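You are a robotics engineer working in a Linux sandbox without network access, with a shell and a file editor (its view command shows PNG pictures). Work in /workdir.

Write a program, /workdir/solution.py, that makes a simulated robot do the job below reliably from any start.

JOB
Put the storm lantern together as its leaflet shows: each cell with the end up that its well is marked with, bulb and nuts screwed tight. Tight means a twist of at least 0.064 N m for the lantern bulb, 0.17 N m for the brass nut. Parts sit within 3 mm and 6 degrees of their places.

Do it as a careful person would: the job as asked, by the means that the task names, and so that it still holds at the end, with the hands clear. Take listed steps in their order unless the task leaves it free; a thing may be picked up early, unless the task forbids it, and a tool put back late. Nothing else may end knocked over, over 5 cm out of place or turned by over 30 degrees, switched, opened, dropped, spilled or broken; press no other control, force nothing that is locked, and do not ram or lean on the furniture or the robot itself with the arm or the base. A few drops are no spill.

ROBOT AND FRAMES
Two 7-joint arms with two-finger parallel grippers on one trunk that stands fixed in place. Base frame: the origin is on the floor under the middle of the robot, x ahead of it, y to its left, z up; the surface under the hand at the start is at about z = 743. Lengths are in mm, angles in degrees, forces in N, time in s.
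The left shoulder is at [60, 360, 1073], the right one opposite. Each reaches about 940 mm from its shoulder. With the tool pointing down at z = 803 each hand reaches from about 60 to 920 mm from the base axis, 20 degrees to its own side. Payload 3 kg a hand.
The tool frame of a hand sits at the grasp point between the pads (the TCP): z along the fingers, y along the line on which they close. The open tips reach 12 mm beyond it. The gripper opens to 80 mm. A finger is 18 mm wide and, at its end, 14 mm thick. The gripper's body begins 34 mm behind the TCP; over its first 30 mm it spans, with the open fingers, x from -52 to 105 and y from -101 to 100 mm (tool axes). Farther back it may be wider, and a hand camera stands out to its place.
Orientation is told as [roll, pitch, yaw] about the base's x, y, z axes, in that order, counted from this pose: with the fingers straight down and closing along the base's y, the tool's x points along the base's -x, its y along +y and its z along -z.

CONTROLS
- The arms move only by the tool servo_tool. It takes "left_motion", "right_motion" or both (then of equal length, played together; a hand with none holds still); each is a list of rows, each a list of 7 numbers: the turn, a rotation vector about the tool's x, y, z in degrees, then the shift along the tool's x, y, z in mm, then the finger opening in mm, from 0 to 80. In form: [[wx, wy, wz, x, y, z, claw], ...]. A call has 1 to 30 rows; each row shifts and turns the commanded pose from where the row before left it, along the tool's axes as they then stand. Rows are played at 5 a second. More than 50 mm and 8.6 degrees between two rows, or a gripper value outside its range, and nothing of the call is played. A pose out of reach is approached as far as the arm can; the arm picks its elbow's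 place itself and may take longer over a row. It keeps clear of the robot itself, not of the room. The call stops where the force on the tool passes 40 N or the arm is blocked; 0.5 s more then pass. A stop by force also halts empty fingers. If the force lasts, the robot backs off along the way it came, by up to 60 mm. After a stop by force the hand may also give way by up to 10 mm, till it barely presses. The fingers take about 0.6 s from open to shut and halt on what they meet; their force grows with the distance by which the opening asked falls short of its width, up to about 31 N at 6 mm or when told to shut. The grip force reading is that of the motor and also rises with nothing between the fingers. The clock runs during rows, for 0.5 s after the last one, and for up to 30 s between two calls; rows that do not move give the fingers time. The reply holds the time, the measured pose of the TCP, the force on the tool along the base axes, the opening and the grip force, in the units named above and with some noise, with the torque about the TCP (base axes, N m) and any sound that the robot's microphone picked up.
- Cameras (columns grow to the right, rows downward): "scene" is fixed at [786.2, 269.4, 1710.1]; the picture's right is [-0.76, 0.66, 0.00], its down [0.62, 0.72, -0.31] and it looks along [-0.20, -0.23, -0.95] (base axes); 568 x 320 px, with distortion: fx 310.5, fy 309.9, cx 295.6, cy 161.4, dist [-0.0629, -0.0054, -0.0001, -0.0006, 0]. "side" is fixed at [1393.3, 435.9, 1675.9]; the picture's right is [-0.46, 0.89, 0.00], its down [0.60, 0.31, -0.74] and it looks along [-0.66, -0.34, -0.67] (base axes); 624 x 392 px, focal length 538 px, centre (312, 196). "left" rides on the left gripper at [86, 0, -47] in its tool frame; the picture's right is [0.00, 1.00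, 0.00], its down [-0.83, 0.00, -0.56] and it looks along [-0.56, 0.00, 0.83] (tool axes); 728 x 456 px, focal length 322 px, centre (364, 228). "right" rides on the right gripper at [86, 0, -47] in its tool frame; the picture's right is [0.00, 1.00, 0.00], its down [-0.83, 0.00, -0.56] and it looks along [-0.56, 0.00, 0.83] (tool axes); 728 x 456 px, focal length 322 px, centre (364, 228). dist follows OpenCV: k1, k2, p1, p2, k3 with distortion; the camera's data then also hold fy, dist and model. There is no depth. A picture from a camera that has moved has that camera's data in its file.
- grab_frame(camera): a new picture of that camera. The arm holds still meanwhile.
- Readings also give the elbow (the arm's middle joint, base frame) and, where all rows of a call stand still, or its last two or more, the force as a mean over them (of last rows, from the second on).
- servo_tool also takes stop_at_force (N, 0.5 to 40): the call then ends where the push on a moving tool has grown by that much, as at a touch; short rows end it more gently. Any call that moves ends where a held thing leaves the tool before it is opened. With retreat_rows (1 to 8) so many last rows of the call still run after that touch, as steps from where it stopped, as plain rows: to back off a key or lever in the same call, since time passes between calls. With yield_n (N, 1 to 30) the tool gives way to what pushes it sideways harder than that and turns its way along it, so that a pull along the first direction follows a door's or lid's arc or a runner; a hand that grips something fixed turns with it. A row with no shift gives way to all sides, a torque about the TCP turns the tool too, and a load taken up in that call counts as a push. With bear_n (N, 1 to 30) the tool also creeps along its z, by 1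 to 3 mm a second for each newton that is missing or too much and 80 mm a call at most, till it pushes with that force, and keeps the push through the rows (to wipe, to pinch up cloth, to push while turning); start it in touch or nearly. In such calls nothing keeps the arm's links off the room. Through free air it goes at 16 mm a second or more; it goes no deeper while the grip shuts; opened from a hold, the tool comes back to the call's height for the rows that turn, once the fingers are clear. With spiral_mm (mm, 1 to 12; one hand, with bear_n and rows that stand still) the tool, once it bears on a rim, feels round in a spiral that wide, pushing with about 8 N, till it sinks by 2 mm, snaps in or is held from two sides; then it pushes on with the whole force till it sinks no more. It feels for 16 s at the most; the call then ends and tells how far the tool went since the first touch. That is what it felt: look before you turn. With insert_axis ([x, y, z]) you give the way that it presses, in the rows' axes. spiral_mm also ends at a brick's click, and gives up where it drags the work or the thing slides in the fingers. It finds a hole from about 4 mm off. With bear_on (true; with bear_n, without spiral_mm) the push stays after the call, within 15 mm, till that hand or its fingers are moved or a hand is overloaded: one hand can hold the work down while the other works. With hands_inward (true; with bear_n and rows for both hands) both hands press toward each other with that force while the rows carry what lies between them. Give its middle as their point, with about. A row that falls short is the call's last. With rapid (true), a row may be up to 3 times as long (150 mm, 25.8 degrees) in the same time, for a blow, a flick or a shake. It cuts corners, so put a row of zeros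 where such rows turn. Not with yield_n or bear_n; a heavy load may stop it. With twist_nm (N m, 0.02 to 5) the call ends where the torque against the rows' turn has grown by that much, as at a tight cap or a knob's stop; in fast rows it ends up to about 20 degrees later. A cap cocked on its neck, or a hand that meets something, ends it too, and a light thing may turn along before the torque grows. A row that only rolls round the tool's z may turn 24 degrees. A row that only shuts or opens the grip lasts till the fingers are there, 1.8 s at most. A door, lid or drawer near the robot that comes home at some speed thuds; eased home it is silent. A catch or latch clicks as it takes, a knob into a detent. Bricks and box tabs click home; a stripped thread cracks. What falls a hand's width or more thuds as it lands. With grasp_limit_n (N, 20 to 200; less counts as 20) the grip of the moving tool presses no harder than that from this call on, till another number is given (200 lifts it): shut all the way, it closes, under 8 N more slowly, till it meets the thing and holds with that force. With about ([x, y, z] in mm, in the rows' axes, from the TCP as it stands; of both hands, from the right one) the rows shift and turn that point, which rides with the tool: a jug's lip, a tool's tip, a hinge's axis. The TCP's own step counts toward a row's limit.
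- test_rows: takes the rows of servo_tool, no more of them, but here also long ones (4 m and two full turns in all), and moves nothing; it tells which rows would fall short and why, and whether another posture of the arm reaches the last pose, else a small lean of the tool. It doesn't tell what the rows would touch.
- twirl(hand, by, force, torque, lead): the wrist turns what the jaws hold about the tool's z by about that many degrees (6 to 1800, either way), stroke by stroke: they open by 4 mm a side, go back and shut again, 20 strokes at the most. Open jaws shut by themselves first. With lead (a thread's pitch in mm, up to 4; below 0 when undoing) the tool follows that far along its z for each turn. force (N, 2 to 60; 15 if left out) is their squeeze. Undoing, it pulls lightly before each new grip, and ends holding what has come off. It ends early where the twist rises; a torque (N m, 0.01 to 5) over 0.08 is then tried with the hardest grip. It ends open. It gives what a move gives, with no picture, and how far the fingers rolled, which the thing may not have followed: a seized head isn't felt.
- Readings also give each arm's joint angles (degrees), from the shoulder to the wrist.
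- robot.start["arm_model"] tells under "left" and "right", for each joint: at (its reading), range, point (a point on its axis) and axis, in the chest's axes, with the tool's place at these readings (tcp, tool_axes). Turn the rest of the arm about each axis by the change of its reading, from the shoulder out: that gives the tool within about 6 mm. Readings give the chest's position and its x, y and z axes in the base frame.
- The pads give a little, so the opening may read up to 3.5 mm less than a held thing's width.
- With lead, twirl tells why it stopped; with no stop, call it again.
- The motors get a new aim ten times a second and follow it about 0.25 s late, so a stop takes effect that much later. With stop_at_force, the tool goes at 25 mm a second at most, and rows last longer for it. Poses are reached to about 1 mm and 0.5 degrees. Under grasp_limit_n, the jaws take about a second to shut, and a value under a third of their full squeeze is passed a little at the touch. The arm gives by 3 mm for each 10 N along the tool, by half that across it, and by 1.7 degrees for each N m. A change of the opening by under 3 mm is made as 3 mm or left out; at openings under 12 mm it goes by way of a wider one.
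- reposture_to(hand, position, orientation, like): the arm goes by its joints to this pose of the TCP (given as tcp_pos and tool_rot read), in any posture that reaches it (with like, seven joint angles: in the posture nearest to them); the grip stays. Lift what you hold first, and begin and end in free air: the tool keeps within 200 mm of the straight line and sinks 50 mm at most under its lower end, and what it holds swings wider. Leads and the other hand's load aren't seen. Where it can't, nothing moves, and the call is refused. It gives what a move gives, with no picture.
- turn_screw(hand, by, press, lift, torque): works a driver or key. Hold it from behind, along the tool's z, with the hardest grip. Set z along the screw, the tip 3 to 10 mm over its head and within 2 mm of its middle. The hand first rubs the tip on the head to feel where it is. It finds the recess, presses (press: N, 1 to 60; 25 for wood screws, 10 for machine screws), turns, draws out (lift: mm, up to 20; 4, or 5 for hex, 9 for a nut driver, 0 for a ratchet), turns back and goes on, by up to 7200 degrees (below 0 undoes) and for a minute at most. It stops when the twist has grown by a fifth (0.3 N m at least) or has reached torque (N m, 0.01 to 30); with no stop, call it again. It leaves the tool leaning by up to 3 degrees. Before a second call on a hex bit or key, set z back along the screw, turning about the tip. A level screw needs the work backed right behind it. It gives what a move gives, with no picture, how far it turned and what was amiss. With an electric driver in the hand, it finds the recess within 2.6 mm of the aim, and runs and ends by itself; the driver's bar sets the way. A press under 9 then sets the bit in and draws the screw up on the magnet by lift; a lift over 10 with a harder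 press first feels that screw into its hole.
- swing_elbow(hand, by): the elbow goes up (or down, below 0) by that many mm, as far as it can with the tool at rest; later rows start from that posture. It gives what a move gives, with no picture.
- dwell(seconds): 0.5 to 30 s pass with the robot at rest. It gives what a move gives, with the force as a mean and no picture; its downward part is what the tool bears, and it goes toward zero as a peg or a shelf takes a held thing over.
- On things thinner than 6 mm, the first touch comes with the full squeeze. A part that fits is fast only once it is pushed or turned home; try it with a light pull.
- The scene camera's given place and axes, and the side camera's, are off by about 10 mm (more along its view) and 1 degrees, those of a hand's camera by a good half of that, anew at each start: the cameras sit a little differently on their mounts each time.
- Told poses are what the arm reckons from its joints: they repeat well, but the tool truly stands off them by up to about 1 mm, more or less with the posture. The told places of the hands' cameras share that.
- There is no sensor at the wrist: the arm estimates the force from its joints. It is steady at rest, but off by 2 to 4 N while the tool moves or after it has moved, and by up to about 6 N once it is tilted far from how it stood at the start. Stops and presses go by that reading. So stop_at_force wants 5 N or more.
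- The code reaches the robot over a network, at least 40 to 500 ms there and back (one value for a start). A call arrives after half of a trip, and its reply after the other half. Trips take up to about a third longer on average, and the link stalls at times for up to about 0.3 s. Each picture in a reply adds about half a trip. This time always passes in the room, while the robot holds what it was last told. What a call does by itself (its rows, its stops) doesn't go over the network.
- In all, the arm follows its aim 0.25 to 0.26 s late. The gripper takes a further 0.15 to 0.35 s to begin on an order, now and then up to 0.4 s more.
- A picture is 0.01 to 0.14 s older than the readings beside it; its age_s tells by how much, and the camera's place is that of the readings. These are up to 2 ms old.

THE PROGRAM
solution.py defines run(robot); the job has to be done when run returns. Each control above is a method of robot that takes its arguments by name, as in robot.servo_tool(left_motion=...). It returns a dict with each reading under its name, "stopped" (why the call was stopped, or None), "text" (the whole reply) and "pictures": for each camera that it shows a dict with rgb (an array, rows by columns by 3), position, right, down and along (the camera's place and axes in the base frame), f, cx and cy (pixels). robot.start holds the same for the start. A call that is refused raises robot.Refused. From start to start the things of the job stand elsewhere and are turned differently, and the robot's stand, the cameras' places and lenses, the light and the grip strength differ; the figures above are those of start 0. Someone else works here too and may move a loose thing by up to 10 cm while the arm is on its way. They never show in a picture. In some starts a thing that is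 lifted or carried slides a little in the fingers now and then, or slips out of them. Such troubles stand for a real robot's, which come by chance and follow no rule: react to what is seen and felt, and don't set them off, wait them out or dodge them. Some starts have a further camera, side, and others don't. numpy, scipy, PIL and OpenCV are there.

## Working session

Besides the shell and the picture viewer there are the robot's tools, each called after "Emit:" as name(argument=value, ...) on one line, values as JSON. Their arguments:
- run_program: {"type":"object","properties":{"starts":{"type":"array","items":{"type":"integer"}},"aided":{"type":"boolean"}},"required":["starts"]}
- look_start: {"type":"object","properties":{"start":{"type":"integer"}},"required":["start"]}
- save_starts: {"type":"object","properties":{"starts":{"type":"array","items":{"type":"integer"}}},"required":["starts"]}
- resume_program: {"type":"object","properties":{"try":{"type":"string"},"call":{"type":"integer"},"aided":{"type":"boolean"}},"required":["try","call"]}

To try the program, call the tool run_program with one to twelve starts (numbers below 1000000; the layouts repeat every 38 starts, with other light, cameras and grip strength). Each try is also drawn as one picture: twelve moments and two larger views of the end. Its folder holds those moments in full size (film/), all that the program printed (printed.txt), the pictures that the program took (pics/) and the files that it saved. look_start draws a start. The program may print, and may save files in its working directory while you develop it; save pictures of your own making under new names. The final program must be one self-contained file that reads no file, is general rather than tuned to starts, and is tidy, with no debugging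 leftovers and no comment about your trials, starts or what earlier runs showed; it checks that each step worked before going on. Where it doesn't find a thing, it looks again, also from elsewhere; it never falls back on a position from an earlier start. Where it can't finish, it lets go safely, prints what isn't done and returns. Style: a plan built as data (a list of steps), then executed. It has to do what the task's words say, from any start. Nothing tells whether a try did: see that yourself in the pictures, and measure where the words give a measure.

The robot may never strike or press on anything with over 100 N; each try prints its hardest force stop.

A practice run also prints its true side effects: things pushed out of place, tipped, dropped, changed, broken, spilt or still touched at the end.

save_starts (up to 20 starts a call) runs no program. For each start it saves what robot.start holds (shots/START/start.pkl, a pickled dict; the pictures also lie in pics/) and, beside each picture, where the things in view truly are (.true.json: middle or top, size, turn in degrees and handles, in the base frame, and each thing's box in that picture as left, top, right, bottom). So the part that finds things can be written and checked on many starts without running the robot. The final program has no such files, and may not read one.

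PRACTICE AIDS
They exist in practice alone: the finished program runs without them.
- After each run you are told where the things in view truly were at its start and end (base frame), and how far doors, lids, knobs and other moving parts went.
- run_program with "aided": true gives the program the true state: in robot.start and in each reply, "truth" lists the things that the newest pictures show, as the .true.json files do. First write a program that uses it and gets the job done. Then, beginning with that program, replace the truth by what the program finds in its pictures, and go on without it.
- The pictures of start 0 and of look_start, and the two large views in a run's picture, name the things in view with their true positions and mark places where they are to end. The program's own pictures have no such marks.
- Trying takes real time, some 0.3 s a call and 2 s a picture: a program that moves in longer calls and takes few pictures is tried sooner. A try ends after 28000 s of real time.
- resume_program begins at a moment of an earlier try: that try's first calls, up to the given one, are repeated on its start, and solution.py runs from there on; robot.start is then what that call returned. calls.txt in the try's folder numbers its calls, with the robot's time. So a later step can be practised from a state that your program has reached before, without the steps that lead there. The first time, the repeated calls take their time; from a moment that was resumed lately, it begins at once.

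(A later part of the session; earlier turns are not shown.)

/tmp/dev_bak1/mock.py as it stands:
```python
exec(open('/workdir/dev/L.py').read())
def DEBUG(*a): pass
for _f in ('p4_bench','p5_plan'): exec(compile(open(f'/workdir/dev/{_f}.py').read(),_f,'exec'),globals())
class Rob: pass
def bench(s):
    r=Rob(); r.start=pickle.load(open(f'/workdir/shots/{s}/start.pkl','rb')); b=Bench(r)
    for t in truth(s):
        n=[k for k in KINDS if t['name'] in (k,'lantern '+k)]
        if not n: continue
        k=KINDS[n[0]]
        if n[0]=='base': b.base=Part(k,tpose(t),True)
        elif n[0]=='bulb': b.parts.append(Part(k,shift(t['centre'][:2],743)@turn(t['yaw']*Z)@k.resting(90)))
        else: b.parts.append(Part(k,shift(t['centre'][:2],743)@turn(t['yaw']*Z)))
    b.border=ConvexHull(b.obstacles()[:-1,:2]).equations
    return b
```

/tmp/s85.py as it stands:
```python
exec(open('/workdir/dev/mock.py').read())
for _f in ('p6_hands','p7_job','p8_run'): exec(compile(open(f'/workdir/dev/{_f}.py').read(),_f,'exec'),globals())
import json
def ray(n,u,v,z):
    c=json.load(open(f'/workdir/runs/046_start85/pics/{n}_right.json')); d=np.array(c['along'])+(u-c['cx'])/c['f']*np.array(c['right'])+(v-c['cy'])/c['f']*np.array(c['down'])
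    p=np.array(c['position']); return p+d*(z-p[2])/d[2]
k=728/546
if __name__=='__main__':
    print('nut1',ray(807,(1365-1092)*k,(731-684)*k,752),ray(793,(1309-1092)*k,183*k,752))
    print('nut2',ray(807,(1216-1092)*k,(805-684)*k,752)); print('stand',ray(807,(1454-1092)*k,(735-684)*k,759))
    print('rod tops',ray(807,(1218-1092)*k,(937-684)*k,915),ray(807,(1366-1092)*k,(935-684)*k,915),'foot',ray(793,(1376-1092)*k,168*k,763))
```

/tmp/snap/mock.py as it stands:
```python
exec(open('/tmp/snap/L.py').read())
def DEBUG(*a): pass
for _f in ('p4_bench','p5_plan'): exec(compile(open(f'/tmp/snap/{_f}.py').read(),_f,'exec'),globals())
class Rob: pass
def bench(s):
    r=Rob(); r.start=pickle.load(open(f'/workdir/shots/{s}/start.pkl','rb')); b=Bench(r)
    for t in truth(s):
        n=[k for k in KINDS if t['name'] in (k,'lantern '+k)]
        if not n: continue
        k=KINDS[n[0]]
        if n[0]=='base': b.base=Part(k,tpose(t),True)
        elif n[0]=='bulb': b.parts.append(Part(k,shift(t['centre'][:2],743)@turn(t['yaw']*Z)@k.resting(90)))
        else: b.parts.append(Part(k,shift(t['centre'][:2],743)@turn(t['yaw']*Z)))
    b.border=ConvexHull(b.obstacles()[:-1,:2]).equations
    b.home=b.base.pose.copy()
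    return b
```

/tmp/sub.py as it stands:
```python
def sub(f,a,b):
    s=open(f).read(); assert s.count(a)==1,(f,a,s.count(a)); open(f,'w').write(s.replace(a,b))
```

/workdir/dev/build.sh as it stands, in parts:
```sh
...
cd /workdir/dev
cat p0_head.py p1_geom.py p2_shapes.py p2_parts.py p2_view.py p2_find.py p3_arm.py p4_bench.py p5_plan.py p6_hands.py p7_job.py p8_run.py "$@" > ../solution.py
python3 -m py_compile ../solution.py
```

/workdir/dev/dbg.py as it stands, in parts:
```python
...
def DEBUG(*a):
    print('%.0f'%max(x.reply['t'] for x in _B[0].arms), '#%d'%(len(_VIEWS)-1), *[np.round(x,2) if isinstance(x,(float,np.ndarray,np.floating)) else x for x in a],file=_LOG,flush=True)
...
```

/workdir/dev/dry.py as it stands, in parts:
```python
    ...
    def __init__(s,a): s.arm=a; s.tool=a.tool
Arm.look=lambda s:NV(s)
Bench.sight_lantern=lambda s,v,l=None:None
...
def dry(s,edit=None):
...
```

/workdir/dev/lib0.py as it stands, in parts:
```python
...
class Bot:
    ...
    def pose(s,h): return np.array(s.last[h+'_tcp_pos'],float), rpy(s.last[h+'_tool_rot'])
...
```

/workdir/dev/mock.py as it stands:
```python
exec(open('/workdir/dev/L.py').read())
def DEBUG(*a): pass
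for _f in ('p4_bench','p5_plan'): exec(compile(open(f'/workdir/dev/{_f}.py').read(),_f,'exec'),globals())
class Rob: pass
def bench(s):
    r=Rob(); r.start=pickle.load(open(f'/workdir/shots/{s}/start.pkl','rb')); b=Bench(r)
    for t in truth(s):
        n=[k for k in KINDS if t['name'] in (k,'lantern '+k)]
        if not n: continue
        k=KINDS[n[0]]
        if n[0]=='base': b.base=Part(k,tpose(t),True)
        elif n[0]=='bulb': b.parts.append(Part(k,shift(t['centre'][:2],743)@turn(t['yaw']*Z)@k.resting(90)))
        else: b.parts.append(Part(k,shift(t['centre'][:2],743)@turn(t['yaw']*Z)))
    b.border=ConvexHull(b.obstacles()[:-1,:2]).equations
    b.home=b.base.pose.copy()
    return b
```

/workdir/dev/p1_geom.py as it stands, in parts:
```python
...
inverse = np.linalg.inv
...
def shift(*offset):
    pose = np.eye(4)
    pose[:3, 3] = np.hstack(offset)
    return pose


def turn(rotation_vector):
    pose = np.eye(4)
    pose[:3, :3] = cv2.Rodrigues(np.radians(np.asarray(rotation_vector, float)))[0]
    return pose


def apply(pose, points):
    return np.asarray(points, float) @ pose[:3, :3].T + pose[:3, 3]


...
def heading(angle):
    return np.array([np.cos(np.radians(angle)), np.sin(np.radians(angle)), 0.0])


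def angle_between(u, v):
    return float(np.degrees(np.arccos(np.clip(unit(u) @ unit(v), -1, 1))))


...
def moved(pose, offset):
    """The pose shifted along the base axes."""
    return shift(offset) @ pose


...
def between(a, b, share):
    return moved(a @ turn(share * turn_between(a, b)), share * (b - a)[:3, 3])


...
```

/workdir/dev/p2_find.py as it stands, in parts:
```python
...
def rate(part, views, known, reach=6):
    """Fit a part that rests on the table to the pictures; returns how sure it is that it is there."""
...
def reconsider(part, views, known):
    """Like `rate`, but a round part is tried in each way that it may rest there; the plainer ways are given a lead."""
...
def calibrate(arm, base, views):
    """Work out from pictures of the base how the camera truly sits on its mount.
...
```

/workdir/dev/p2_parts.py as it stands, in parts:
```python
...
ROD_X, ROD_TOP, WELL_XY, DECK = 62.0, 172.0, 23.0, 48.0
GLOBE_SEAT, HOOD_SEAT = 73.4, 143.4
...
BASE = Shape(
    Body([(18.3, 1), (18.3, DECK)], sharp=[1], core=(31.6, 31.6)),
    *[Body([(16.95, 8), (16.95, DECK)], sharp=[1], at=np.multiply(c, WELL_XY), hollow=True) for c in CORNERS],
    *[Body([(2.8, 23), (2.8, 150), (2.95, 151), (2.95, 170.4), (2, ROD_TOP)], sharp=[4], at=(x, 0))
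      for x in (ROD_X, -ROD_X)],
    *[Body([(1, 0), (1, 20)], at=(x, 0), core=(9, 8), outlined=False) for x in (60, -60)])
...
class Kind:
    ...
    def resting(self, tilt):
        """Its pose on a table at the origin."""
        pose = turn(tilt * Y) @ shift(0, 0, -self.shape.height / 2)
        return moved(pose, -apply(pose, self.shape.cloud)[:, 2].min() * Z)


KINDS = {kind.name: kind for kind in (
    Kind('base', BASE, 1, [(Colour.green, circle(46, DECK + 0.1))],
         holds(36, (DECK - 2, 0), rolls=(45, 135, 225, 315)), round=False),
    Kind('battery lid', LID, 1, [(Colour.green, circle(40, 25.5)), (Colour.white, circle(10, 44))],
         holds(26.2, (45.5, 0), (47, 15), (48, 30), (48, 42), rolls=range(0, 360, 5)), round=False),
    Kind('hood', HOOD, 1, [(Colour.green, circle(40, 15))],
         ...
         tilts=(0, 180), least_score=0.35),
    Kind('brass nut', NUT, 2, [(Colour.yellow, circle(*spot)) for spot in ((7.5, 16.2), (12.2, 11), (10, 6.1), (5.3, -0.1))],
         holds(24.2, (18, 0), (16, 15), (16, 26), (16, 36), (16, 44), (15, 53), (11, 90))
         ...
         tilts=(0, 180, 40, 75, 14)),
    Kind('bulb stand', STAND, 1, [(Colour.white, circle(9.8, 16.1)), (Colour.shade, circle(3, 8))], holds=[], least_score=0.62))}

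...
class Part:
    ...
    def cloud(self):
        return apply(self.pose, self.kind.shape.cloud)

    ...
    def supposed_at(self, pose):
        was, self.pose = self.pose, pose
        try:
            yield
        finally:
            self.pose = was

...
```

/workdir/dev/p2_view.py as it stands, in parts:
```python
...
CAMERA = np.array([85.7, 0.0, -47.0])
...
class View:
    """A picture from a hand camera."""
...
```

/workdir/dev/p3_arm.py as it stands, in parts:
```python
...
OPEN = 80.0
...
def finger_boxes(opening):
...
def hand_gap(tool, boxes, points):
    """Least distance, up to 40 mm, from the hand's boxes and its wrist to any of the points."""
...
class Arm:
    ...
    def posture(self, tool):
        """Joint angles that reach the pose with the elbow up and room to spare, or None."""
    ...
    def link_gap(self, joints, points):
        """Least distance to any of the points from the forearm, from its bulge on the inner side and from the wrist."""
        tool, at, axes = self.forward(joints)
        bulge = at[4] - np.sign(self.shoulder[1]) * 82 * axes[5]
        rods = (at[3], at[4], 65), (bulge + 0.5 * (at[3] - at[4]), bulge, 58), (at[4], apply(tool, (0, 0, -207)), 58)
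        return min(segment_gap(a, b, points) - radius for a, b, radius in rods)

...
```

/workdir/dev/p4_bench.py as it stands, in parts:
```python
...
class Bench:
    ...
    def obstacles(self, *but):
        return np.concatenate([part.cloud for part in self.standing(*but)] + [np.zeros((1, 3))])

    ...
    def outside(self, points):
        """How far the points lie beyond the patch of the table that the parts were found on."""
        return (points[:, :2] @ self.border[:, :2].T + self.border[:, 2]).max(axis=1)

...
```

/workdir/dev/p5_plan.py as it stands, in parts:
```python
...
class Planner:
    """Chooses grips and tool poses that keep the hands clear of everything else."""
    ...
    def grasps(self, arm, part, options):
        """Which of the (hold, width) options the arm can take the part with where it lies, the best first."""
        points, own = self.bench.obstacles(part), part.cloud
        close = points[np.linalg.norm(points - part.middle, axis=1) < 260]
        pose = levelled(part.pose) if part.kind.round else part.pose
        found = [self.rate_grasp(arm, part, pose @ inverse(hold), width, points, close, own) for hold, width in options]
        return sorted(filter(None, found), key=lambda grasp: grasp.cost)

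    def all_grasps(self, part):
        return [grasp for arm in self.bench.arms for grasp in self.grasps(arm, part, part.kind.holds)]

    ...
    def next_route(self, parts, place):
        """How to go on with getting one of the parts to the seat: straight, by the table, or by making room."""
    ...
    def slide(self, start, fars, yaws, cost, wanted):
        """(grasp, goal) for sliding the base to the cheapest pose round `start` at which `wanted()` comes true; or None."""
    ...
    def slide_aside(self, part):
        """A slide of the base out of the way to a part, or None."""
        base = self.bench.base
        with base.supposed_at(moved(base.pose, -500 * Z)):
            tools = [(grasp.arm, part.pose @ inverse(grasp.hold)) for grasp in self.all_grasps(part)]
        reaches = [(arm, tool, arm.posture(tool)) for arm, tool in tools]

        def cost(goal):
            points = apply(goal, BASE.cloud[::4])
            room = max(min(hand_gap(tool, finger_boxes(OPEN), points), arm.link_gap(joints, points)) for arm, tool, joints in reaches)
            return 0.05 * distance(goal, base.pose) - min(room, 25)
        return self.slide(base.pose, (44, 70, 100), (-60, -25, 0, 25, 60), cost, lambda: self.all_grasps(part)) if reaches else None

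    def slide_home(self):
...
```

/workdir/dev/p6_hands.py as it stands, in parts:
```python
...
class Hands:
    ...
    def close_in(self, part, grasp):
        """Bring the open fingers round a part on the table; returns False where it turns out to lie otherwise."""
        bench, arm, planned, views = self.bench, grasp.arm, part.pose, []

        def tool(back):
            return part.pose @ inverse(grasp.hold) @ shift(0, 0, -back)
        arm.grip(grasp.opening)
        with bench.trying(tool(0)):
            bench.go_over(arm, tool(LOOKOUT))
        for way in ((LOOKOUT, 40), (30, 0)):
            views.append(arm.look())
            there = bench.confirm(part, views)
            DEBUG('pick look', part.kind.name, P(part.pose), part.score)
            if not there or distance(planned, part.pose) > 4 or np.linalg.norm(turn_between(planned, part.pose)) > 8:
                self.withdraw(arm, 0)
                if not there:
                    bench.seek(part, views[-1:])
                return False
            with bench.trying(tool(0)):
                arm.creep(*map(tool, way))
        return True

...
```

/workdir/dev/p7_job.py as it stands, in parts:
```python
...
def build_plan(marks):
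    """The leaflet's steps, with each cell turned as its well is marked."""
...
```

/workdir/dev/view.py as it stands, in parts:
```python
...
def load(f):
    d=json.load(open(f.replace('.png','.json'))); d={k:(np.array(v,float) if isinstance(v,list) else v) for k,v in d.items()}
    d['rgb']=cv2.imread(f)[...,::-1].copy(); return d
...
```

```bash
cd /workdir/dev; cat > /tmp/t85c.py <<'EOF'
exec(open('/tmp/s85.py').read().replace("__name__=='__main__'","0"))
b=bench(9); pl=Planner(b); NK=KINDS['brass nut']; base=b.base
def nut(x,y,t): return Part(NK,shift(x,y,743)@NK.resting(t))
far=[p for p in b.parts if p.kind is NK and p.pose[0,3]>800][0]
aside=shift(692.6,-169.2,743)@turn(60*Z); far.pose=nut(879,-176,180).pose; base.pose=aside
with base.supposed_at(moved(base.pose, -500 * Z)):
    tools = [(g.arm, far.pose @ inverse(g.hold)) for g in pl.all_grasps(far)]
reaches=[(a,t,a.posture(t)) for a,t in tools]
def room_(goal):
    points = apply(goal, BASE.cloud[::4])
    return max(min(hand_gap(tool, finger_boxes(OPEN), points), arm.link_gap(joints, points)) for arm, tool, joints in reaches)
others, outline = cKDTree(b.obstacles(base)[:, :2]), BASE.cloud[::7]
opts=[]
for f,way,yaw in product((0,22,44,70,100,135),range(0,360,15),range(-90,91,30)):
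    goal = moved(aside, f * heading(way)) @ turn(yaw * Z)
    room = min(others.query(apply(between(base.pose, goal, share), outline)[:, :2])[0].min() for share in (0.3, 0.6, 1))
    if room>6 and b.outside(goal[None,:3,3])<-30 and (f or not way): opts.append((room_(goal),f,way,yaw,room,goal))
print(len(opts)); opts.sort(key=lambda o:-o[0])
G=sorted(pl.all_grasps(base),key=lambda g:g.cost); print(len(G),'base grasps')
for o in opts[:14]:
    with base.supposed_at(o[-1]):
        print(np.round(o[:5]),P(o[-1]),len([g for g in G if pl.grasps(g.arm,base,[(g.hold,g.width)])]),len(pl.all_grasps(far)))
print(room_(aside))
EOF
python3 /tmp/t85c.py
```

```text
146
4 base grasps
[ 11. 135. 300.  90.   8.] [760.1 -286.1 743.0|t0.0 y150.0] 4 3
[ 10. 135. 300. -90.   6.] [760.1 -286.1 743.0|t0.0 y-30.0] 4 3
[  3.  22.  15. -30.  11.] [713.9 -163.5 743.0|t0.0 y30.0] 3 0
[  2.  22.  30. -30.   7.] [711.7 -158.2 743.0|t0.0 y30.0] 3 0
[  2.  22. 345. -60.   9.] [713.9 -174.9 743.0|t0.0 y0.0] 3 0
[  2. 100. 300. -60.   7.] [742.6 -255.8 743.0|t0.0 y0.0] 3 0
[  0.  22.   0. -30.  13.] [714.6 -169.2 743.0|t0.0 y30.0] 3 0
[  0. 100. 300. -30.  13.] [742.6 -255.8 743.0|t0.0 y30.0] 4 0
[  0.  22.   0. -90.   6.] [714.6 -169.2 743.0|t0.0 y-30.0] 4 0
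[  0.  22.   0. -60.   7.] [714.6 -169.2 743.0|t0.0 y0.0] 3 0
[  0.  22. 285. -60.   8.] [698.3 -190.5 743.0|t0.0 y0.0] 3 0
[  0.  22. 300. -60.  10.] [703.6 -188.3 743.0|t0.0 y0.0] 3 0
[  0.  22. 315. -60.  11.] [708.2 -184.8 743.0|t0.0 y0.0] 3 0
[  0.  22. 330. -60.  10.] [711.7 -180.2 743.0|t0.0 y0.0] 3 0
-12.396910891356683
```

```bash
cd /workdir/dev; python3 - <<'EOF'
import sys; sys.path.insert(0,'/tmp')
from sub import sub
sub('p5_plan.py', """        return self.slide(base.pose, (44, 70, 100), (-60, -25, 0, 25, 60), cost, lambda: self.all_grasps(part)) if reaches else None
""", """        if not reaches:
            return None
        return self.slide(base.pose, (44, 70, 100, 135), (-90, -60, -25, 0, 25, 60, 90), cost, lambda: self.all_grasps(part))
""")
EOF
cat > /tmp/d85.py <<'EOF'
import sys; sys.argv=sys.argv[:1]
exec(open('/workdir/dev/dry.py').read())
NK=KINDS['brass nut']
def e1(b):
    far=[p for p in b.parts if p.kind is NK and p.pose[0,3]>800][0]
    far.pose=shift(879,-176,743)@NK.resting(180); b.base.pose=shift(692.6,-169.2,743)@turn(60*Z)
    near=[p for p in b.parts if p.kind is NK and p is not far][0]; near.pose=shift(near.pose[:2,3],743)@NK.resting(180)
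dry(9,e1)
EOF
(timeout 280 python3 -u /tmp/d85.py > /tmp/d1.txt 2>&1 &) ; timeout 280 python3 -u dry.py 34 9 0; cat /tmp/d1.txt; python3 - <<'EOF'
import cv2,glob,numpy as np
f=sorted(glob.glob('/workdir/runs/046_start66/pics/*.png'))[-66:-12]
ims=[cv2.putText(cv2.resize(cv2.imread(x),(300,188)),x[-13:-4],(5,20),0,.6,(0,255,255),2) for x in f]
cv2.imwrite('/tmp/a.png',np.vstack([np.hstack(ims[i:i+6]) for i in range(0,54,6)]))
EOF
```

```text
start 34    hidden brass nut [913.0 -213.0 743.0|t0.0 y118.0] None [767.0 -79.4 743.0|t0.0 y96.0]
   hidden brass nut [913.0 -213.0 743.0|t0.0 y118.0] [680.0 -250.0 743.0|t0.0 y150.0] None
start 9    hidden brass nut [879.0 -176.0 759.1|t180.0 y180.0] None [760.1 -286.1 743.0|t0.0 y150.0]
Traceback (most recent call last):
  File "/workdir/dev/dry.py", line 80, in <module>
    else: dry(int(s))
          ~~~^^^^^^^^
  File "/workdir/dev/dry.py", line 75, in dry
    t=time.time(); print('start',s,end=' '); run(r); print('    t %.0f calls %d cpu %.0f'%(r.t,r.n,time.time()-t),LOG); Bench=_B0
                                             ~~~^^^
  File "p8_run", line 24, in run
    def dwell(s,seconds): return s.reply()
                        ^^^^^^^^^^^^^^^^^^
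  File "p8_run", line 9, in attempt
    if a[0]=='meeting': LOG.append(a[1].split('|')[0][1:].replace('.0','')+' '+a[1].split('|')[1].split()[0]+a[2].split('|')[1].split()[0])
            ^^^^^^^^
  File "p7_job", line 184, in bring_in_reach
  File "p6_hands", line 59, in pick
    Job.rise_in_picture=lambda s,v,p:0.0
            ^^^^^^^^^^^^^^^^^^^^^^^^^^^^
  File "p6_hands", line 19, in close_on
    def reply(s,stopped=None):
    
AttributeError: 'Arm' object has no attribute 'force'
```

View /tmp/a.png

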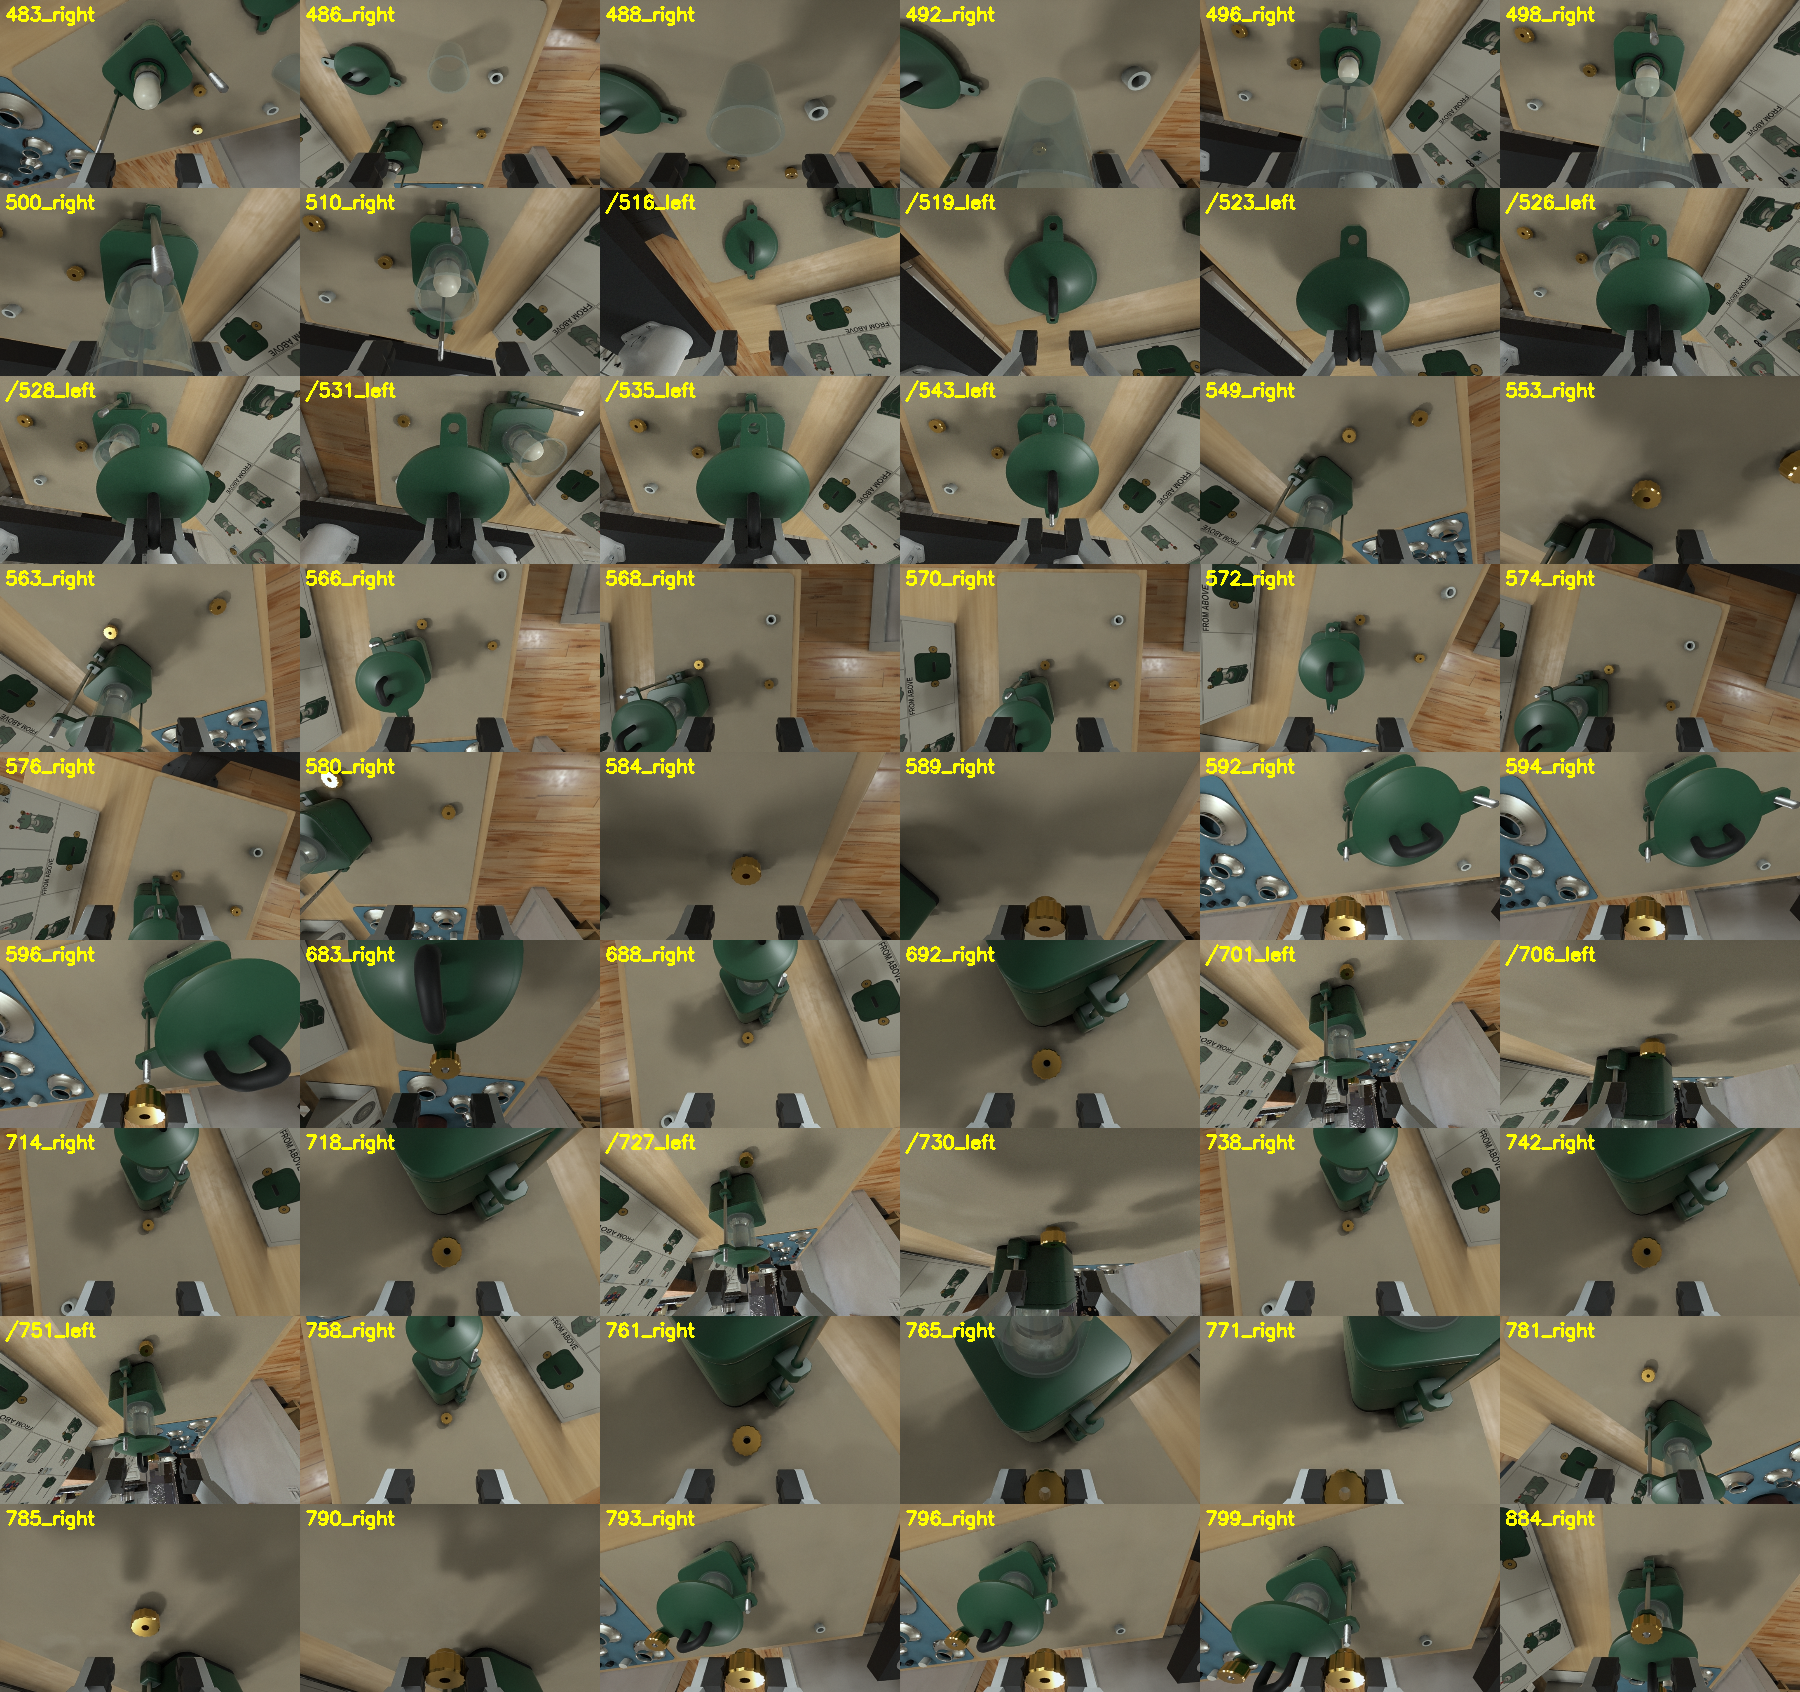

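```bash
cd /workdir/dev; sed -i 's/^Arm.look=lambda s:NV(s)/Arm.look=lambda s:NV(s); Arm.force=0/' dry.py; (timeout 250 python3 -u /tmp/d85.py > /tmp/d1.txt 2>&1; timeout 250 python3 -u dry.py 34 9 0 > /tmp/d2.txt 2>&1 ) > /dev/null 2>&1 & cat p2_view.py p2_find.py; cat ../runs/046_start66/pics/692_right.json
```

```text
# ---------------------------------------------------------------- pictures

CAMERA = np.array([85.7, 0.0, -47.0])


def nudge(change):
    """Small change of a pose, given as a turn and a shift."""
    return shift(change[3:]) @ turn(change[:3])


class View:
    """A picture from a hand camera."""

    def __init__(self, arm, picture):
        self.arm, self.tool, self.width = arm, arm.tool, arm.width
        self.told = shift(apply(arm.tool, CAMERA))
        self.told[:3, :3] = Rotation.from_matrix(np.array([picture[k] for k in ('right', 'down', 'along')]).T).as_matrix()
        self.focal, self.centre = picture['f'], np.array([picture['cx'], picture['cy']]) - 0.5
        self.image = cv2.GaussianBlur(np.asarray(picture['rgb'], np.float32), (0, 0), 0.6)
        self.blockers = []
        self.mask_fingers()

    def mask_fingers(self):
        self.free = np.zeros(self.image.shape[:2], np.uint8)
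        self.free[4:-4, 4:-4] = 1
        for box in finger_boxes(self.width):
            outline = self.project(apply(self.tool, box_corners(box, 1.0)))
            cv2.fillConvexPoly(self.free, cv2.convexHull(outline.round().astype(np.int32)), 0)

    @property
    def camera(self):
        return self.told @ nudge(self.arm.mount_error)

    def project(self, points, camera=None):
        local = apply(inverse(self.camera if camera is None else camera), points)
        return self.centre + self.focal * local[..., :2] / np.maximum(local[..., 2:], 1)

    def sample(self, pixels):
        grid = pixels.reshape(len(pixels), -1, 2).astype(np.float32)
        return cv2.remap(self.image, grid, None, cv2.INTER_CUBIC, borderMode=cv2.BORDER_REPLICATE).reshape(*pixels.shape[:-1], 3)

    def shows(self, points, others=()):
        """Which of the points are in the picture, behind neither the fingers nor other things."""
        columns, rows = np.clip(self.project(points).round(), 0, np.array(self.free.shape[::-1]) - 1).astype(int).T
        seen, eye = self.free[rows, columns] > 0, self.camera[:3, 3]
        for shape, pose in [*others, *self.blockers]:
            back = inverse(pose)
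            seen[seen] = ~shape.hides(apply(back, points[seen]), apply(back, eye))
        return seen

    def match(self, things, reach, others=()):
        """Seek the lines of (shape, pose) pairs within `reach` pixels of where they should show."""
        points, tangents = [], []
        for k, (shape, pose) in enumerate(things):
            own, ways = shape.edges(apply(inverse(pose), self.camera[:3, 3]))
            seen = self.shows(apply(pose, own), [*things[:k], *things[k + 1:], *others])
            points.append(apply(pose, own[seen]))
            tangents.append(ways[seen] @ pose[:3, :3].T)
        points, tangents = np.concatenate(points), np.concatenate(tangents)
        if not len(points):
            return Match(self, points, np.zeros((0, 2)), np.zeros((0, 2)), np.zeros(0))
        pixels = self.project(points)
        along = unit(self.project(points + 0.3 * tangents) - pixels)
        normals = along[:, ::-1] * (1, -1)
        offsets = np.arange(-reach - 1, reach + 1.01, 0.5)
        lines = pixels[:, None] + offsets[:, None] * normals[:, None]
        colours = sum(self.sample(lines + k * along[:, None]) for k in (-1.2, 0, 1.2)) / 3
        slope = np.linalg.norm(colours[:, 2:] - colours[:, :-2], axis=2)
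        before, middle, after = slope[:, :-2], slope[:, 1:-1], slope[:, 2:]
        offsets = offsets[2:-2]
        faint = 6 if things[0][0].clear else 12
        worth = np.where((middle >= before) & (middle > after), middle / (middle + faint), 0)
        best = np.argmax(worth * np.exp(-0.5 * (offsets / (0.8 * reach)) ** 2), axis=1)
        a, b, c, strength = (values[np.arange(len(best)), best] for values in (before, middle, after, worth))
        found = offsets[best] + 0.25 * np.clip((a - c) / np.minimum(a - 2 * b + c, -1e-6), -1, 1)
        return Match(self, points, normals, pixels + found[:, None] * normals, np.clip(strength * 1.6 - 0.2, 0, 1))


@dataclass
class Match:
    """Points in the room, with the lines in a picture that they should lie on."""
    view: View
    points: np.ndarray
    normals: np.ndarray
    pixels: np.ndarray
    strength: np.ndarray

    def misses(self, motion, camera=None):
        return np.einsum('ij,ij->i', self.view.project(apply(motion, self.points), camera) - self.pixels, self.normals)


def solve(misses, strength, start, spread, scale):
    """Robust least squares; each unknown is expected within its `spread` of zero."""
    values, free = np.array(start, float), np.flatnonzero(spread)
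    for _ in range(4):
        now = misses(values)
        slopes = np.array([misses(values + 0.01 * np.eye(len(values))[k]) - now for k in free]).T / 0.01
        weighted = slopes.T * (strength / (1 + (now / scale) ** 2) ** 2)
        prior = 1 / np.asarray(spread, float)[free] ** 2
        values[free] -= np.linalg.solve(weighted @ slopes + np.diag(prior), weighted @ now + prior * values[free])
    return values


def fit(things, views, pivot, spread, others=(), reach=6):
    """The motion that lays the things' lines onto the pictures, and the share of the lines found.

    `spread` tells how far they may turn about, and shift along, the axes of `pivot`.
    """
    def motion(values):
        return pivot @ nudge(values) @ inverse(pivot)

    def misses(values):
        return np.concatenate([match.misses(motion(values) @ inverse(tried)) for match in matches])
    change = np.zeros(6)
    for within in [r for r in (24, 16, 11, 8, 6, 4, 3, 2) if r <= reach]:
        tried = motion(change)
        matches = [view.match([(shape, tried @ pose) for shape, pose in things], within, others) for view in views]
        strength = np.concatenate([match.strength for match in matches])
        if len(strength) < 15:
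            return np.eye(4), 0.0
        change = solve(misses, strength, change, spread, within / 2.5)
    return motion(change), float(np.mean(np.minimum(2 * strength, 1) * np.exp(-misses(change) ** 2)))


# ---------------------------------------------------------------- finding things

class Survey:
    """Pictures laid onto level planes over a square of the table."""
    GRID = 2.0

    def __init__(self, views, middle, half):
        self.views, self.corner = views, np.array(middle[:2], float) - half
        self.size = int(2 * half / self.GRID) + 1
        self.levels = {}

    def lines_at(self, height):
        """How strongly, and at which doubled angle, the pictures show a line at each grid point."""
        if height not in self.levels:
            total, count = np.zeros((2, self.size, self.size), np.float32), 0
            ys, xs = np.mgrid[:self.size, :self.size].astype(np.float32) * self.GRID
            for view in self.views:
                plane = inverse(view.camera) @ shift(self.corner, height)
                local = plane[:3][:, [0, 1, 3]] * (self.GRID, self.GRID, 1)
                lens = np.array([[view.focal, 0, view.centre[0]], [0, view.focal, view.centre[1]], [0, 0, 1]])
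                flat, free = (cv2.warpPerspective(image, lens @ local, xs.shape, flags=cv2.INTER_LINEAR | cv2.WARP_INVERSE_MAP)
                              for image in (view.image, view.free))
                eye = (view.camera[:3, 3] - np.r_[self.corner, height]).astype(np.float32)
                steepness = eye[2] ** 2 / ((xs - eye[0]) ** 2 + (ys - eye[1]) ** 2 + eye[2] ** 2)
                ahead = plane[2, 0] * xs + plane[2, 1] * ys + plane[2, 3] > 0
                weight = cv2.erode(free, np.ones((3, 3))) * ahead * np.clip(steepness * 2 - 0.6, 0, 1).astype(np.float32)
                dx, dy = (cv2.Sobel(flat, -1, *order, scale=1 / 8) for order in ((1, 0), (0, 1)))
                xx, yy, xy = (np.einsum('ijk,ijk->ij', a, b) for a, b in ((dx, dx), (dy, dy), (dx, dy)))
                total += np.array([xx - yy, 2 * xy]) * (weight / (xx + yy + 6))
                count = count + weight
            self.levels[height] = total / (count + 0.25)
        return self.levels[height]

    def candidates(self, shape, rest, yaws, number):
        """The likeliest poses of a shape that lies on the table as `rest` says."""
        points, tangents = shape.edges(apply(inverse(rest), (3, 2, 3000)))
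        points, tangents = apply(rest, points), tangents @ rest[:3, :3].T
        low = (np.abs(tangents[:, 2]) < 0.5) & (points[:, 2] < points[:, 2].min() + 110)
        points, tangents = points[low], tangents[low]
        heights = (points[:, 2] / 4).round() * 4
        half = int(np.hypot(points[:, 0], points[:, 1]).max() / self.GRID) + 2
        scores = []
        for yaw in yaws:
            columns, rows = (apply(turn(yaw * Z), points)[:, :2] / self.GRID + half).round().astype(int).T
            angles = 2 * (np.arctan2(tangents[:, 1], tangents[:, 0]) + np.radians(yaw + 90))
            score = 0
            for height in np.unique(heights):
                here = heights == height
                for lines, part in zip(self.lines_at(TABLE + height), (np.cos(angles), np.sin(angles))):
                    kernel = np.zeros((2 * half + 1,) * 2, np.float32)
                    np.add.at(kernel, (rows[here], columns[here]), part[here] / len(points))
                    score = score + cv2.filter2D(lines, -1, kernel, borderType=cv2.BORDER_CONSTANT)
            scores.append(score)
        scores = np.array(scores)
        best = scores.max(axis=0)
        rows, columns = np.nonzero((best == cv2.dilate(best, np.ones((9, 9)))) & (best > 0.08))
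        order = np.argsort(-best[rows, columns])[:number]
        return [shift(self.corner + self.GRID * np.array([columns[k], rows[k]]), TABLE)
                @ turn(yaws[scores[:, rows[k], columns[k]].argmax()] * Z) @ rest for k in order]

    def find(self, kind, tilts, number, known):
        """Parts of a kind that rest at one of the tilts and are none of the known ones, the surest first."""
        found = []
        for tilt in tilts:
            yaws = np.arange(0, 180, 6) if not kind.round else np.arange(0, 360, 12) if tilt % 180 else [0]
            for pose in self.candidates(kind.shape, kind.resting(tilt), yaws, number + 4 + len(known)):
                part = Part(kind, pose)
                if any(part.overlaps(other) for other in known):
                    continue
                if rate(part, self.views, known) > 0.75 * kind.least_score and len(tilts) > 1:
                    reconsider(part, self.views, known)
                if part.score > kind.least_score:
                    usual = abs(angle_between(part.pose[:3, 2], Z) - kind.tilts[0]) < 20
                    found.append((part.score * (1 if part.sights > 1 else 0.75) * (1 if usual else 0.85), part))
        parts = []
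        for _, part in sorted(found, key=lambda pair: -pair[0]):
            if not any(part.overlaps(other) for other in [*known, *parts]):
                parts.append(part)
        return parts[:number]


def best_views(views, part, others):
    """The nearest pictures of the part, all from the same camera."""
    probes = part.cloud[::max(1, len(part.cloud) // 40)]

    def worth(view):
        ray = view.camera[:3, 3] - part.middle
        return view.shows(probes, others).mean() ** 2 * ray[2] / (ray @ ray)
    ranked = sorted(((worth(view), view) for view in views), key=lambda pair: -pair[0])
    top, first = ranked[0]
    return [view for value, view in ranked if view.arm is first.arm and value >= top / 2][:3]


def rate(part, views, known, reach=6):
    """Fit a part that rests on the table to the pictures; returns how sure it is that it is there."""
    others = [other.thing for other in known if np.linalg.norm(other.middle - part.middle) < 250]
    views = best_views(views, part, others)
    tilt = 0.2 if abs(part.pose[2, 2]) > 0.999 else 6
    motion, score = fit([part.thing], views, shift(part.middle), (tilt, tilt, 6, 4, 4, 1), others, reach)
    part.pose = spun_like(motion @ part.pose, part.pose) if part.kind.round else motion @ part.pose
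    part.score = score * min(1.0, 0.3 + 1.4 * colour_share(part, views, others))
    part.sights = len(views)
    return part.score


def reconsider(part, views, known):
    """Like `rate`, but a round part is tried in each way that it may rest there; the plainer ways are given a lead."""
    kind, spot = part.kind, shift(part.middle[:2], TABLE)
    guesses = [(0.05, part.pose)]
    for tilt in kind.tilts if kind.round else ():
        guesses += [(0.1 * (tilt == 0), spot @ turn(yaw * Z) @ kind.resting(tilt)) for yaw in range(0, 360, 45 if tilt % 180 else 360)]
    tries = [(lead, Part(kind, pose), reach) for lead, pose in guesses for reach in (6, 16)]
    _, best, _ = max(tries, key=lambda trial: trial[0] + rate(trial[1], views, known, trial[2]))
    part.pose = spun_like(best.pose, part.pose) if kind.round else best.pose
    part.score, part.sights = best.score, best.sights
    return part.score


def colour_share(part, views, others):
    """Share of the part's telltale spots that show in the colour they should have."""
    hits = []
    for view in views:
        round_it = np.array([np.r_[part.middle[:2], TABLE] + 50 * heading(a) for a in range(0, 360, 20)])
        ground = np.log(np.maximum(view.sample(view.project(round_it)), 0) + 3)
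        ground_green, ground_red = np.median(ground[:, 1]), np.median(ground[:, 0] - ground[:, 1])
        for test, spots in part.kind.colours:
            spots = apply(part.pose, spots)
            spots = spots[view.shows(spots, [part.thing, *others])]
            if len(spots):
                red, green, blue = np.log(np.maximum(view.sample(view.project(spots)), 0) + 3).T
                hits += list(test(Colour(red - green, blue - green, green - ground_green, red - green - ground_red)))
    return float(np.mean(hits)) if hits else 1.0


def sight_base(view, middle, half, yaws):
    """The base as one picture shows it, allowing for a camera that sits askew; None if it is not there."""
    survey, best, least = Survey([view], middle, half), None, 0.6
    for lift in (0, 12, -12, 24, -24):
        for guess in survey.candidates(BASE, shift(0, 0, lift), yaws, 2):
            for pose in (guess, guess @ turn(90 * Z)):
                motion, score = fit([(BASE, pose)], [view], view.camera, (0.7, 0.7, 2, 6, 6, 10), reach=8)
                if score > least and colour_share(Part(KINDS['base'], motion @ pose), [view], ()) > 0.3:
                    best, least = motion @ pose, score
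        if least > 0.7:
            break
    return best


def calibrate(arm, base, views):
    """Work out from pictures of the base how the camera truly sits on its mount.

    Returns the base's pose as this arm reckons it, and the share of the base's lines that agree.
    """
    def misses(values):
        pose, error = base @ nudge(values[:6]), nudge(values[6:])
        return np.concatenate([match.misses(pose @ inverse(seen), match.view.told @ error) for seen, match in sights])
    sights = []
    for view in views:
        seen = sight_base(view, base[:3, 3], 100, bearing(base[:3, 0]) + np.array([-3, 0, 3]))
        if seen is not None:
            seen = seen if seen[:3, 0] @ base[:3, 0] > 0 else seen @ turn(180 * Z)
            if angle_between(seen[:3, 0], base[:3, 0]) < 10:
                sights.append((seen, view.match([(BASE, seen)], 2)))
    if len(sights) < 4:
        return base, 0.0
    strength = np.concatenate([match.strength for _, match in sights])
    values = np.zeros(12)
    for scale in (100, 10, 3, 1, 0.8):
        values = solve(misses, strength, values, (0.05, 0.05, 10, 20, 20, 2, 1, 1, 1, 6, 6, 10), scale)
    arm.mount_error = values[6:]
    for view in views:
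        view.mask_fingers()
    return base @ nudge(values[:6]), float(np.mean(np.abs(misses(values))[strength > 0.3] < 1))
{"position": [531.1, -79.7, 881.1], "right": [-0.2562, -0.9666, 0.0018], "down": [-0.9527, 0.2522, -0.1697], "along": [0.1636, -0.0451, -0.9855], "f": 322.3, "cx": 364.0, "cy": 228.0, "age_s": 0.046}
```

```bash
cd /workdir/dev; cat > /tmp/t66.py <<'EOF'
exec(open('/tmp/s85.py').read().replace("__name__=='__main__'","0"))
import json
D='/workdir/runs/046_start66/pics/'
M=np.eye(4); M[:3,:3]=np.array([[0,1,0],[-.83,0,-.56],[-.56,0,.83]]).T; M[:3,:3]=Rotation.from_matrix(M[:3,:3]).as_matrix(); M[:3,3]=CAMERA
arms={s:FA(s) for s in ('left','right')}
def view(f,w):
    c=json.load(open(D+f+'.json')); c['rgb']=cv2.imread(D+f+'.png')[...,::-1]; a=arms[f.split('_')[1]]
    cam=shift(c['position']); cam[:3,:3]=Rotation.from_matrix(np.array([c[k] for k in('right','down','along')]).T).as_matrix()
    a.tool=cam@inverse(M); a.width=w; return View(a,c)
names=[f.split('/')[-1][:-5] for f in sorted(glob.glob(D+'*.json'))]
base=shift(618,-114,743)@turn(15*Z)
for s in ('right','left'):
    V=[view(n,80) for n in names if n.endswith(s) and 0<int(n[:3])<60]
    base,ag=calibrate(arms[s],base,V); print(s,len(V),P(base),ag,arms[s].mount_error)
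lb=shift(619,-114,743)@turn(12.5*Z)
known=[Part(KINDS['base'],lb,True)]+[Part(KINDS[n],lb@shift(0,0,z),True) for n,z in (('battery lid',DECK),('globe',GLOBE_SEAT),('hood',HOOD_SEAT))]
NK=KINDS['brass nut']
R=[view('688_right',40),view('692_right',40)]; L=[view('701_left',40),view('706_left',40)]
c=R[1].camera; d=c[:3,:3]@np.array([((1046-900)*728/300-364)/322.3,((1063-940)*456/188-228)/322.3,1]); p=c[:3,3]+d*(757-c[2,3])/d[2]; print(p)
part=Part(NK,shift(p[:2],743))
for rep in range(2):
  for V in (R[:1],R,L[:1],L):
    s=rate(part,V,known); a=P(part.pose)
    if s<NK.least_score+(0.22 if len(V)>1 else 0): reconsider(part,V,known)
    print(V[0].arm.side,len(V),'%.2f'%s,a,'->','%.2f'%part.score,P(part.pose))
for V in (R,L):
    print([(t,round(max(rate(Part(NK,shift(p[:2],743)@turn(y*Z)@NK.resting(t)),V,known,r) for y in range(0,360,45) for r in (6,16)),2)) for t in NK.tilts])
EOF
python3 /tmp/t66.py; cat /tmp/d1.txt /tmp/d2.txt
```

```text
right 10 [618.4 -115.1 743.3|t0.0 y15.1] 0.950808847804556 [ 0.21  0.32 -0.64  1.97 -3.05 12.54]
left 9 [616.5 -113.8 742.5|t0.1 y15.2] 0.9571672354948806 [ 0.05  0.04 -0.2  -3.05 -2.41 -2.29]
[531.68 -79.6  757.  ]
right 1 0.84 [531.1 -80.3 742.8|t0.0 y0.0] -> 0.84 [531.1 -80.3 742.8|t0.0 y0.0]
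right 2 0.59 [530.9 -80.0 742.6|t0.0 y-0.0] -> 0.75 [529.1 -78.6 744.5|t11.0 y-0.0]
left 1 0.71 [527.3 -78.5 744.1|t4.2 y-0.6] -> 0.71 [527.3 -78.5 744.1|t4.2 y-0.6]
left 2 0.61 [528.9 -78.8 742.9|t0.7 y-0.7] -> 0.60 [528.8 -78.8 742.9|t0.0 y-0.6]
right 1 0.86 [531.1 -80.3 742.7|t0.0 y-0.6] -> 0.86 [531.1 -80.3 742.7|t0.0 y-0.6]
right 2 0.56 [531.1 -80.1 742.8|t0.0 y-0.6] -> 0.75 [529.1 -78.6 744.4|t11.0 y-0.6]
left 1 0.71 [527.3 -78.5 744.1|t4.3 y-1.2] -> 0.71 [527.3 -78.5 744.1|t4.3 y-1.2]
left 2 0.60 [528.9 -78.8 742.9|t0.6 y-1.3] -> 0.60 [528.8 -78.8 742.9|t0.0 y-1.3]
[(0, 0.71), (180, 0.38), (40, 0.52), (75, 0.39), (14, 0.76)]
[(0, 0.61), (180, 0.54), (40, 0.5), (75, 0.54), (14, 0.61)]
start 9    hidden brass nut [879.0 -176.0 759.1|t180.0 y180.0] None [760.1 -286.1 743.0|t0.0 y150.0]
   hidden brass nut [879.0 -176.0 759.1|t180.0 y180.0] [740.0 -10.0 759.1|t180.0 y-30.0] None
start 7 The lantern is put together.
    t 1122 calls 563 cpu 24 ['cal5', 'cal5', '492 108.7 942.4 t118.0t104.0', '525.7 103.6 903.3 t117.0t118.0', 'lay battery lid', '510 89.8 813.2 t135.0t135.0']
start 10 The lantern is put together.
    t 1147 calls 575 cpu 31 ['cal5', 'cal5', '660.7 36.4 903.3 t117.0t118.0', '674.3 63.6 873.3 t117.0t118.0', 'lay globe', 'lay bulb', '634.4 92.6 820.1 t137.0t118.0']
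start 17 The lantern is put together.
    t 1124 calls 556 cpu 18 ['cal5', 'cal5', '525.7 23.6 873.3 t117.0t118.0', '525.7 23.6 873.3 t117.0t118.0', '544.6 -32.4 819.9 t139.9t118.0']
```

```bash
cd /workdir/dev; python3 - <<'EOF'
import sys; sys.path.insert(0,'/tmp')
from sub import sub
sub('p6_hands.py', """        bench, arm, planned, views = self.bench, grasp.arm, part.pose, []
""", """        bench, arm, planned, middle, views = self.bench, grasp.arm, part.pose, part.middle, []
""")
sub('p6_hands.py', """            DEBUG('pick look', part.kind.name, P(part.pose), part.score)
""", """            DEBUG('pick look', part.kind.name, P(part.pose), part.score)
            if abs(planned[2, 2]) > 0.99 and 4 < angle_between(planned[:3, 2], part.pose[:3, 2]) < 16:
                part.pose = moved(planned, part.middle - middle)        # the pads set a slight tilt right
""")
EOF
sleep 100; cat /tmp/d1.txt /tmp/d2.txt
```

```text
start 9    hidden brass nut [879.0 -176.0 759.1|t180.0 y180.0] None [760.1 -286.1 743.0|t0.0 y150.0]
   hidden brass nut [879.0 -176.0 759.1|t180.0 y180.0] [740.0 -10.0 759.1|t180.0 y-30.0] None
   home [752.0 -201.7 743.0|t0.0 y0.0]
start 7 The lantern is put together.
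    t 1122 calls 563 cpu 24 ['cal5', 'cal5', '492 108.7 942.4 t118.0t104.0', '525.7 103.6 903.3 t117.0t118.0', 'lay battery lid', '510 89.8 813.2 t135.0t135.0']
start 10 The lantern is put together.
    t 1147 calls 575 cpu 31 ['cal5', 'cal5', '660.7 36.4 903.3 t117.0t118.0', '674.3 63.6 873.3 t117.0t118.0', 'lay globe', 'lay bulb', '634.4 92.6 820.1 t137.0t118.0']
start 17 The lantern is put together.
    t 1124 calls 556 cpu 18 ['cal5', 'cal5', '525.7 23.6 873.3 t117.0t118.0', '525.7 23.6 873.3 t117.0t118.0', '544.6 -32.4 819.9 t139.9t118.0']
```

```bash
cd /workdir/dev; cat > /tmp/t85d.py <<'EOF'
exec(open('/tmp/s85.py').read().replace("__name__=='__main__'","0"))
b=bench(9); pl=Planner(b); NK=KINDS['brass nut']
def nut(x,y,t): return Part(NK,shift(x,y,743)@NK.resting(t))
b.base.pose=shift(761,-214,743)
b.parts=[Part(KINDS[n],b.base.pose@shift(0,0,z),True) for n,z in (('battery lid',DECK),('globe',GLOBE_SEAT),('hood',HOOD_SEAT))]+[Part(KINDS['bulb stand'],shift(648,-342,743))]
n1=nut(660,-70,180); b.parts+=[n1]
place=build_plan([1,1,-1,-1])[-7].place
t=time.process_time(); r=pl.next_route([n1],place); print(r and (P(r.part.pose),r.grasp.arm.side,P(n1.pose@inverse(r.grasp.hold)),r.take is not None,r.lay is not None and P(r.lay)),time.process_time()-t)
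EOF
timeout 60 python3 /tmp/t85d.py; ps aux | grep "python3" | head -5; cat /tmp/d1.txt /tmp/d2.txt
```

```text
('[660.0 -70.0 759.1|t180.0 y180.0]', 'left', '[660.3 -69.0 758.9|t127.0 y-105.0]', True, False) 1.71318767
agent    16206  0.0  0.0   7696  3296 ?        S    14:21   0:00 timeout 250 python3 -u /tmp/d85.py
agent    16269  0.0  0.0   4320  2656 ?        S    14:24   0:00 grep python3
start 9    hidden brass nut [879.0 -176.0 759.1|t180.0 y180.0] None [760.1 -286.1 743.0|t0.0 y150.0]
   hidden brass nut [879.0 -176.0 759.1|t180.0 y180.0] [740.0 -10.0 759.1|t180.0 y-30.0] None
   home [752.0 -201.7 743.0|t0.0 y0.0]
start 7 The lantern is put together.
    t 1122 calls 563 cpu 24 ['cal5', 'cal5', '492 108.7 942.4 t118.0t104.0', '525.7 103.6 903.3 t117.0t118.0', 'lay battery lid', '510 89.8 813.2 t135.0t135.0']
start 10 The lantern is put together.
    t 1147 calls 575 cpu 31 ['cal5', 'cal5', '660.7 36.4 903.3 t117.0t118.0', '674.3 63.6 873.3 t117.0t118.0', 'lay globe', 'lay bulb', '634.4 92.6 820.1 t137.0t118.0']
start 17 The lantern is put together.
    t 1124 calls 556 cpu 18 ['cal5', 'cal5', '525.7 23.6 873.3 t117.0t118.0', '525.7 23.6 873.3 t117.0t118.0', '544.6 -32.4 819.9 t139.9t118.0']
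```

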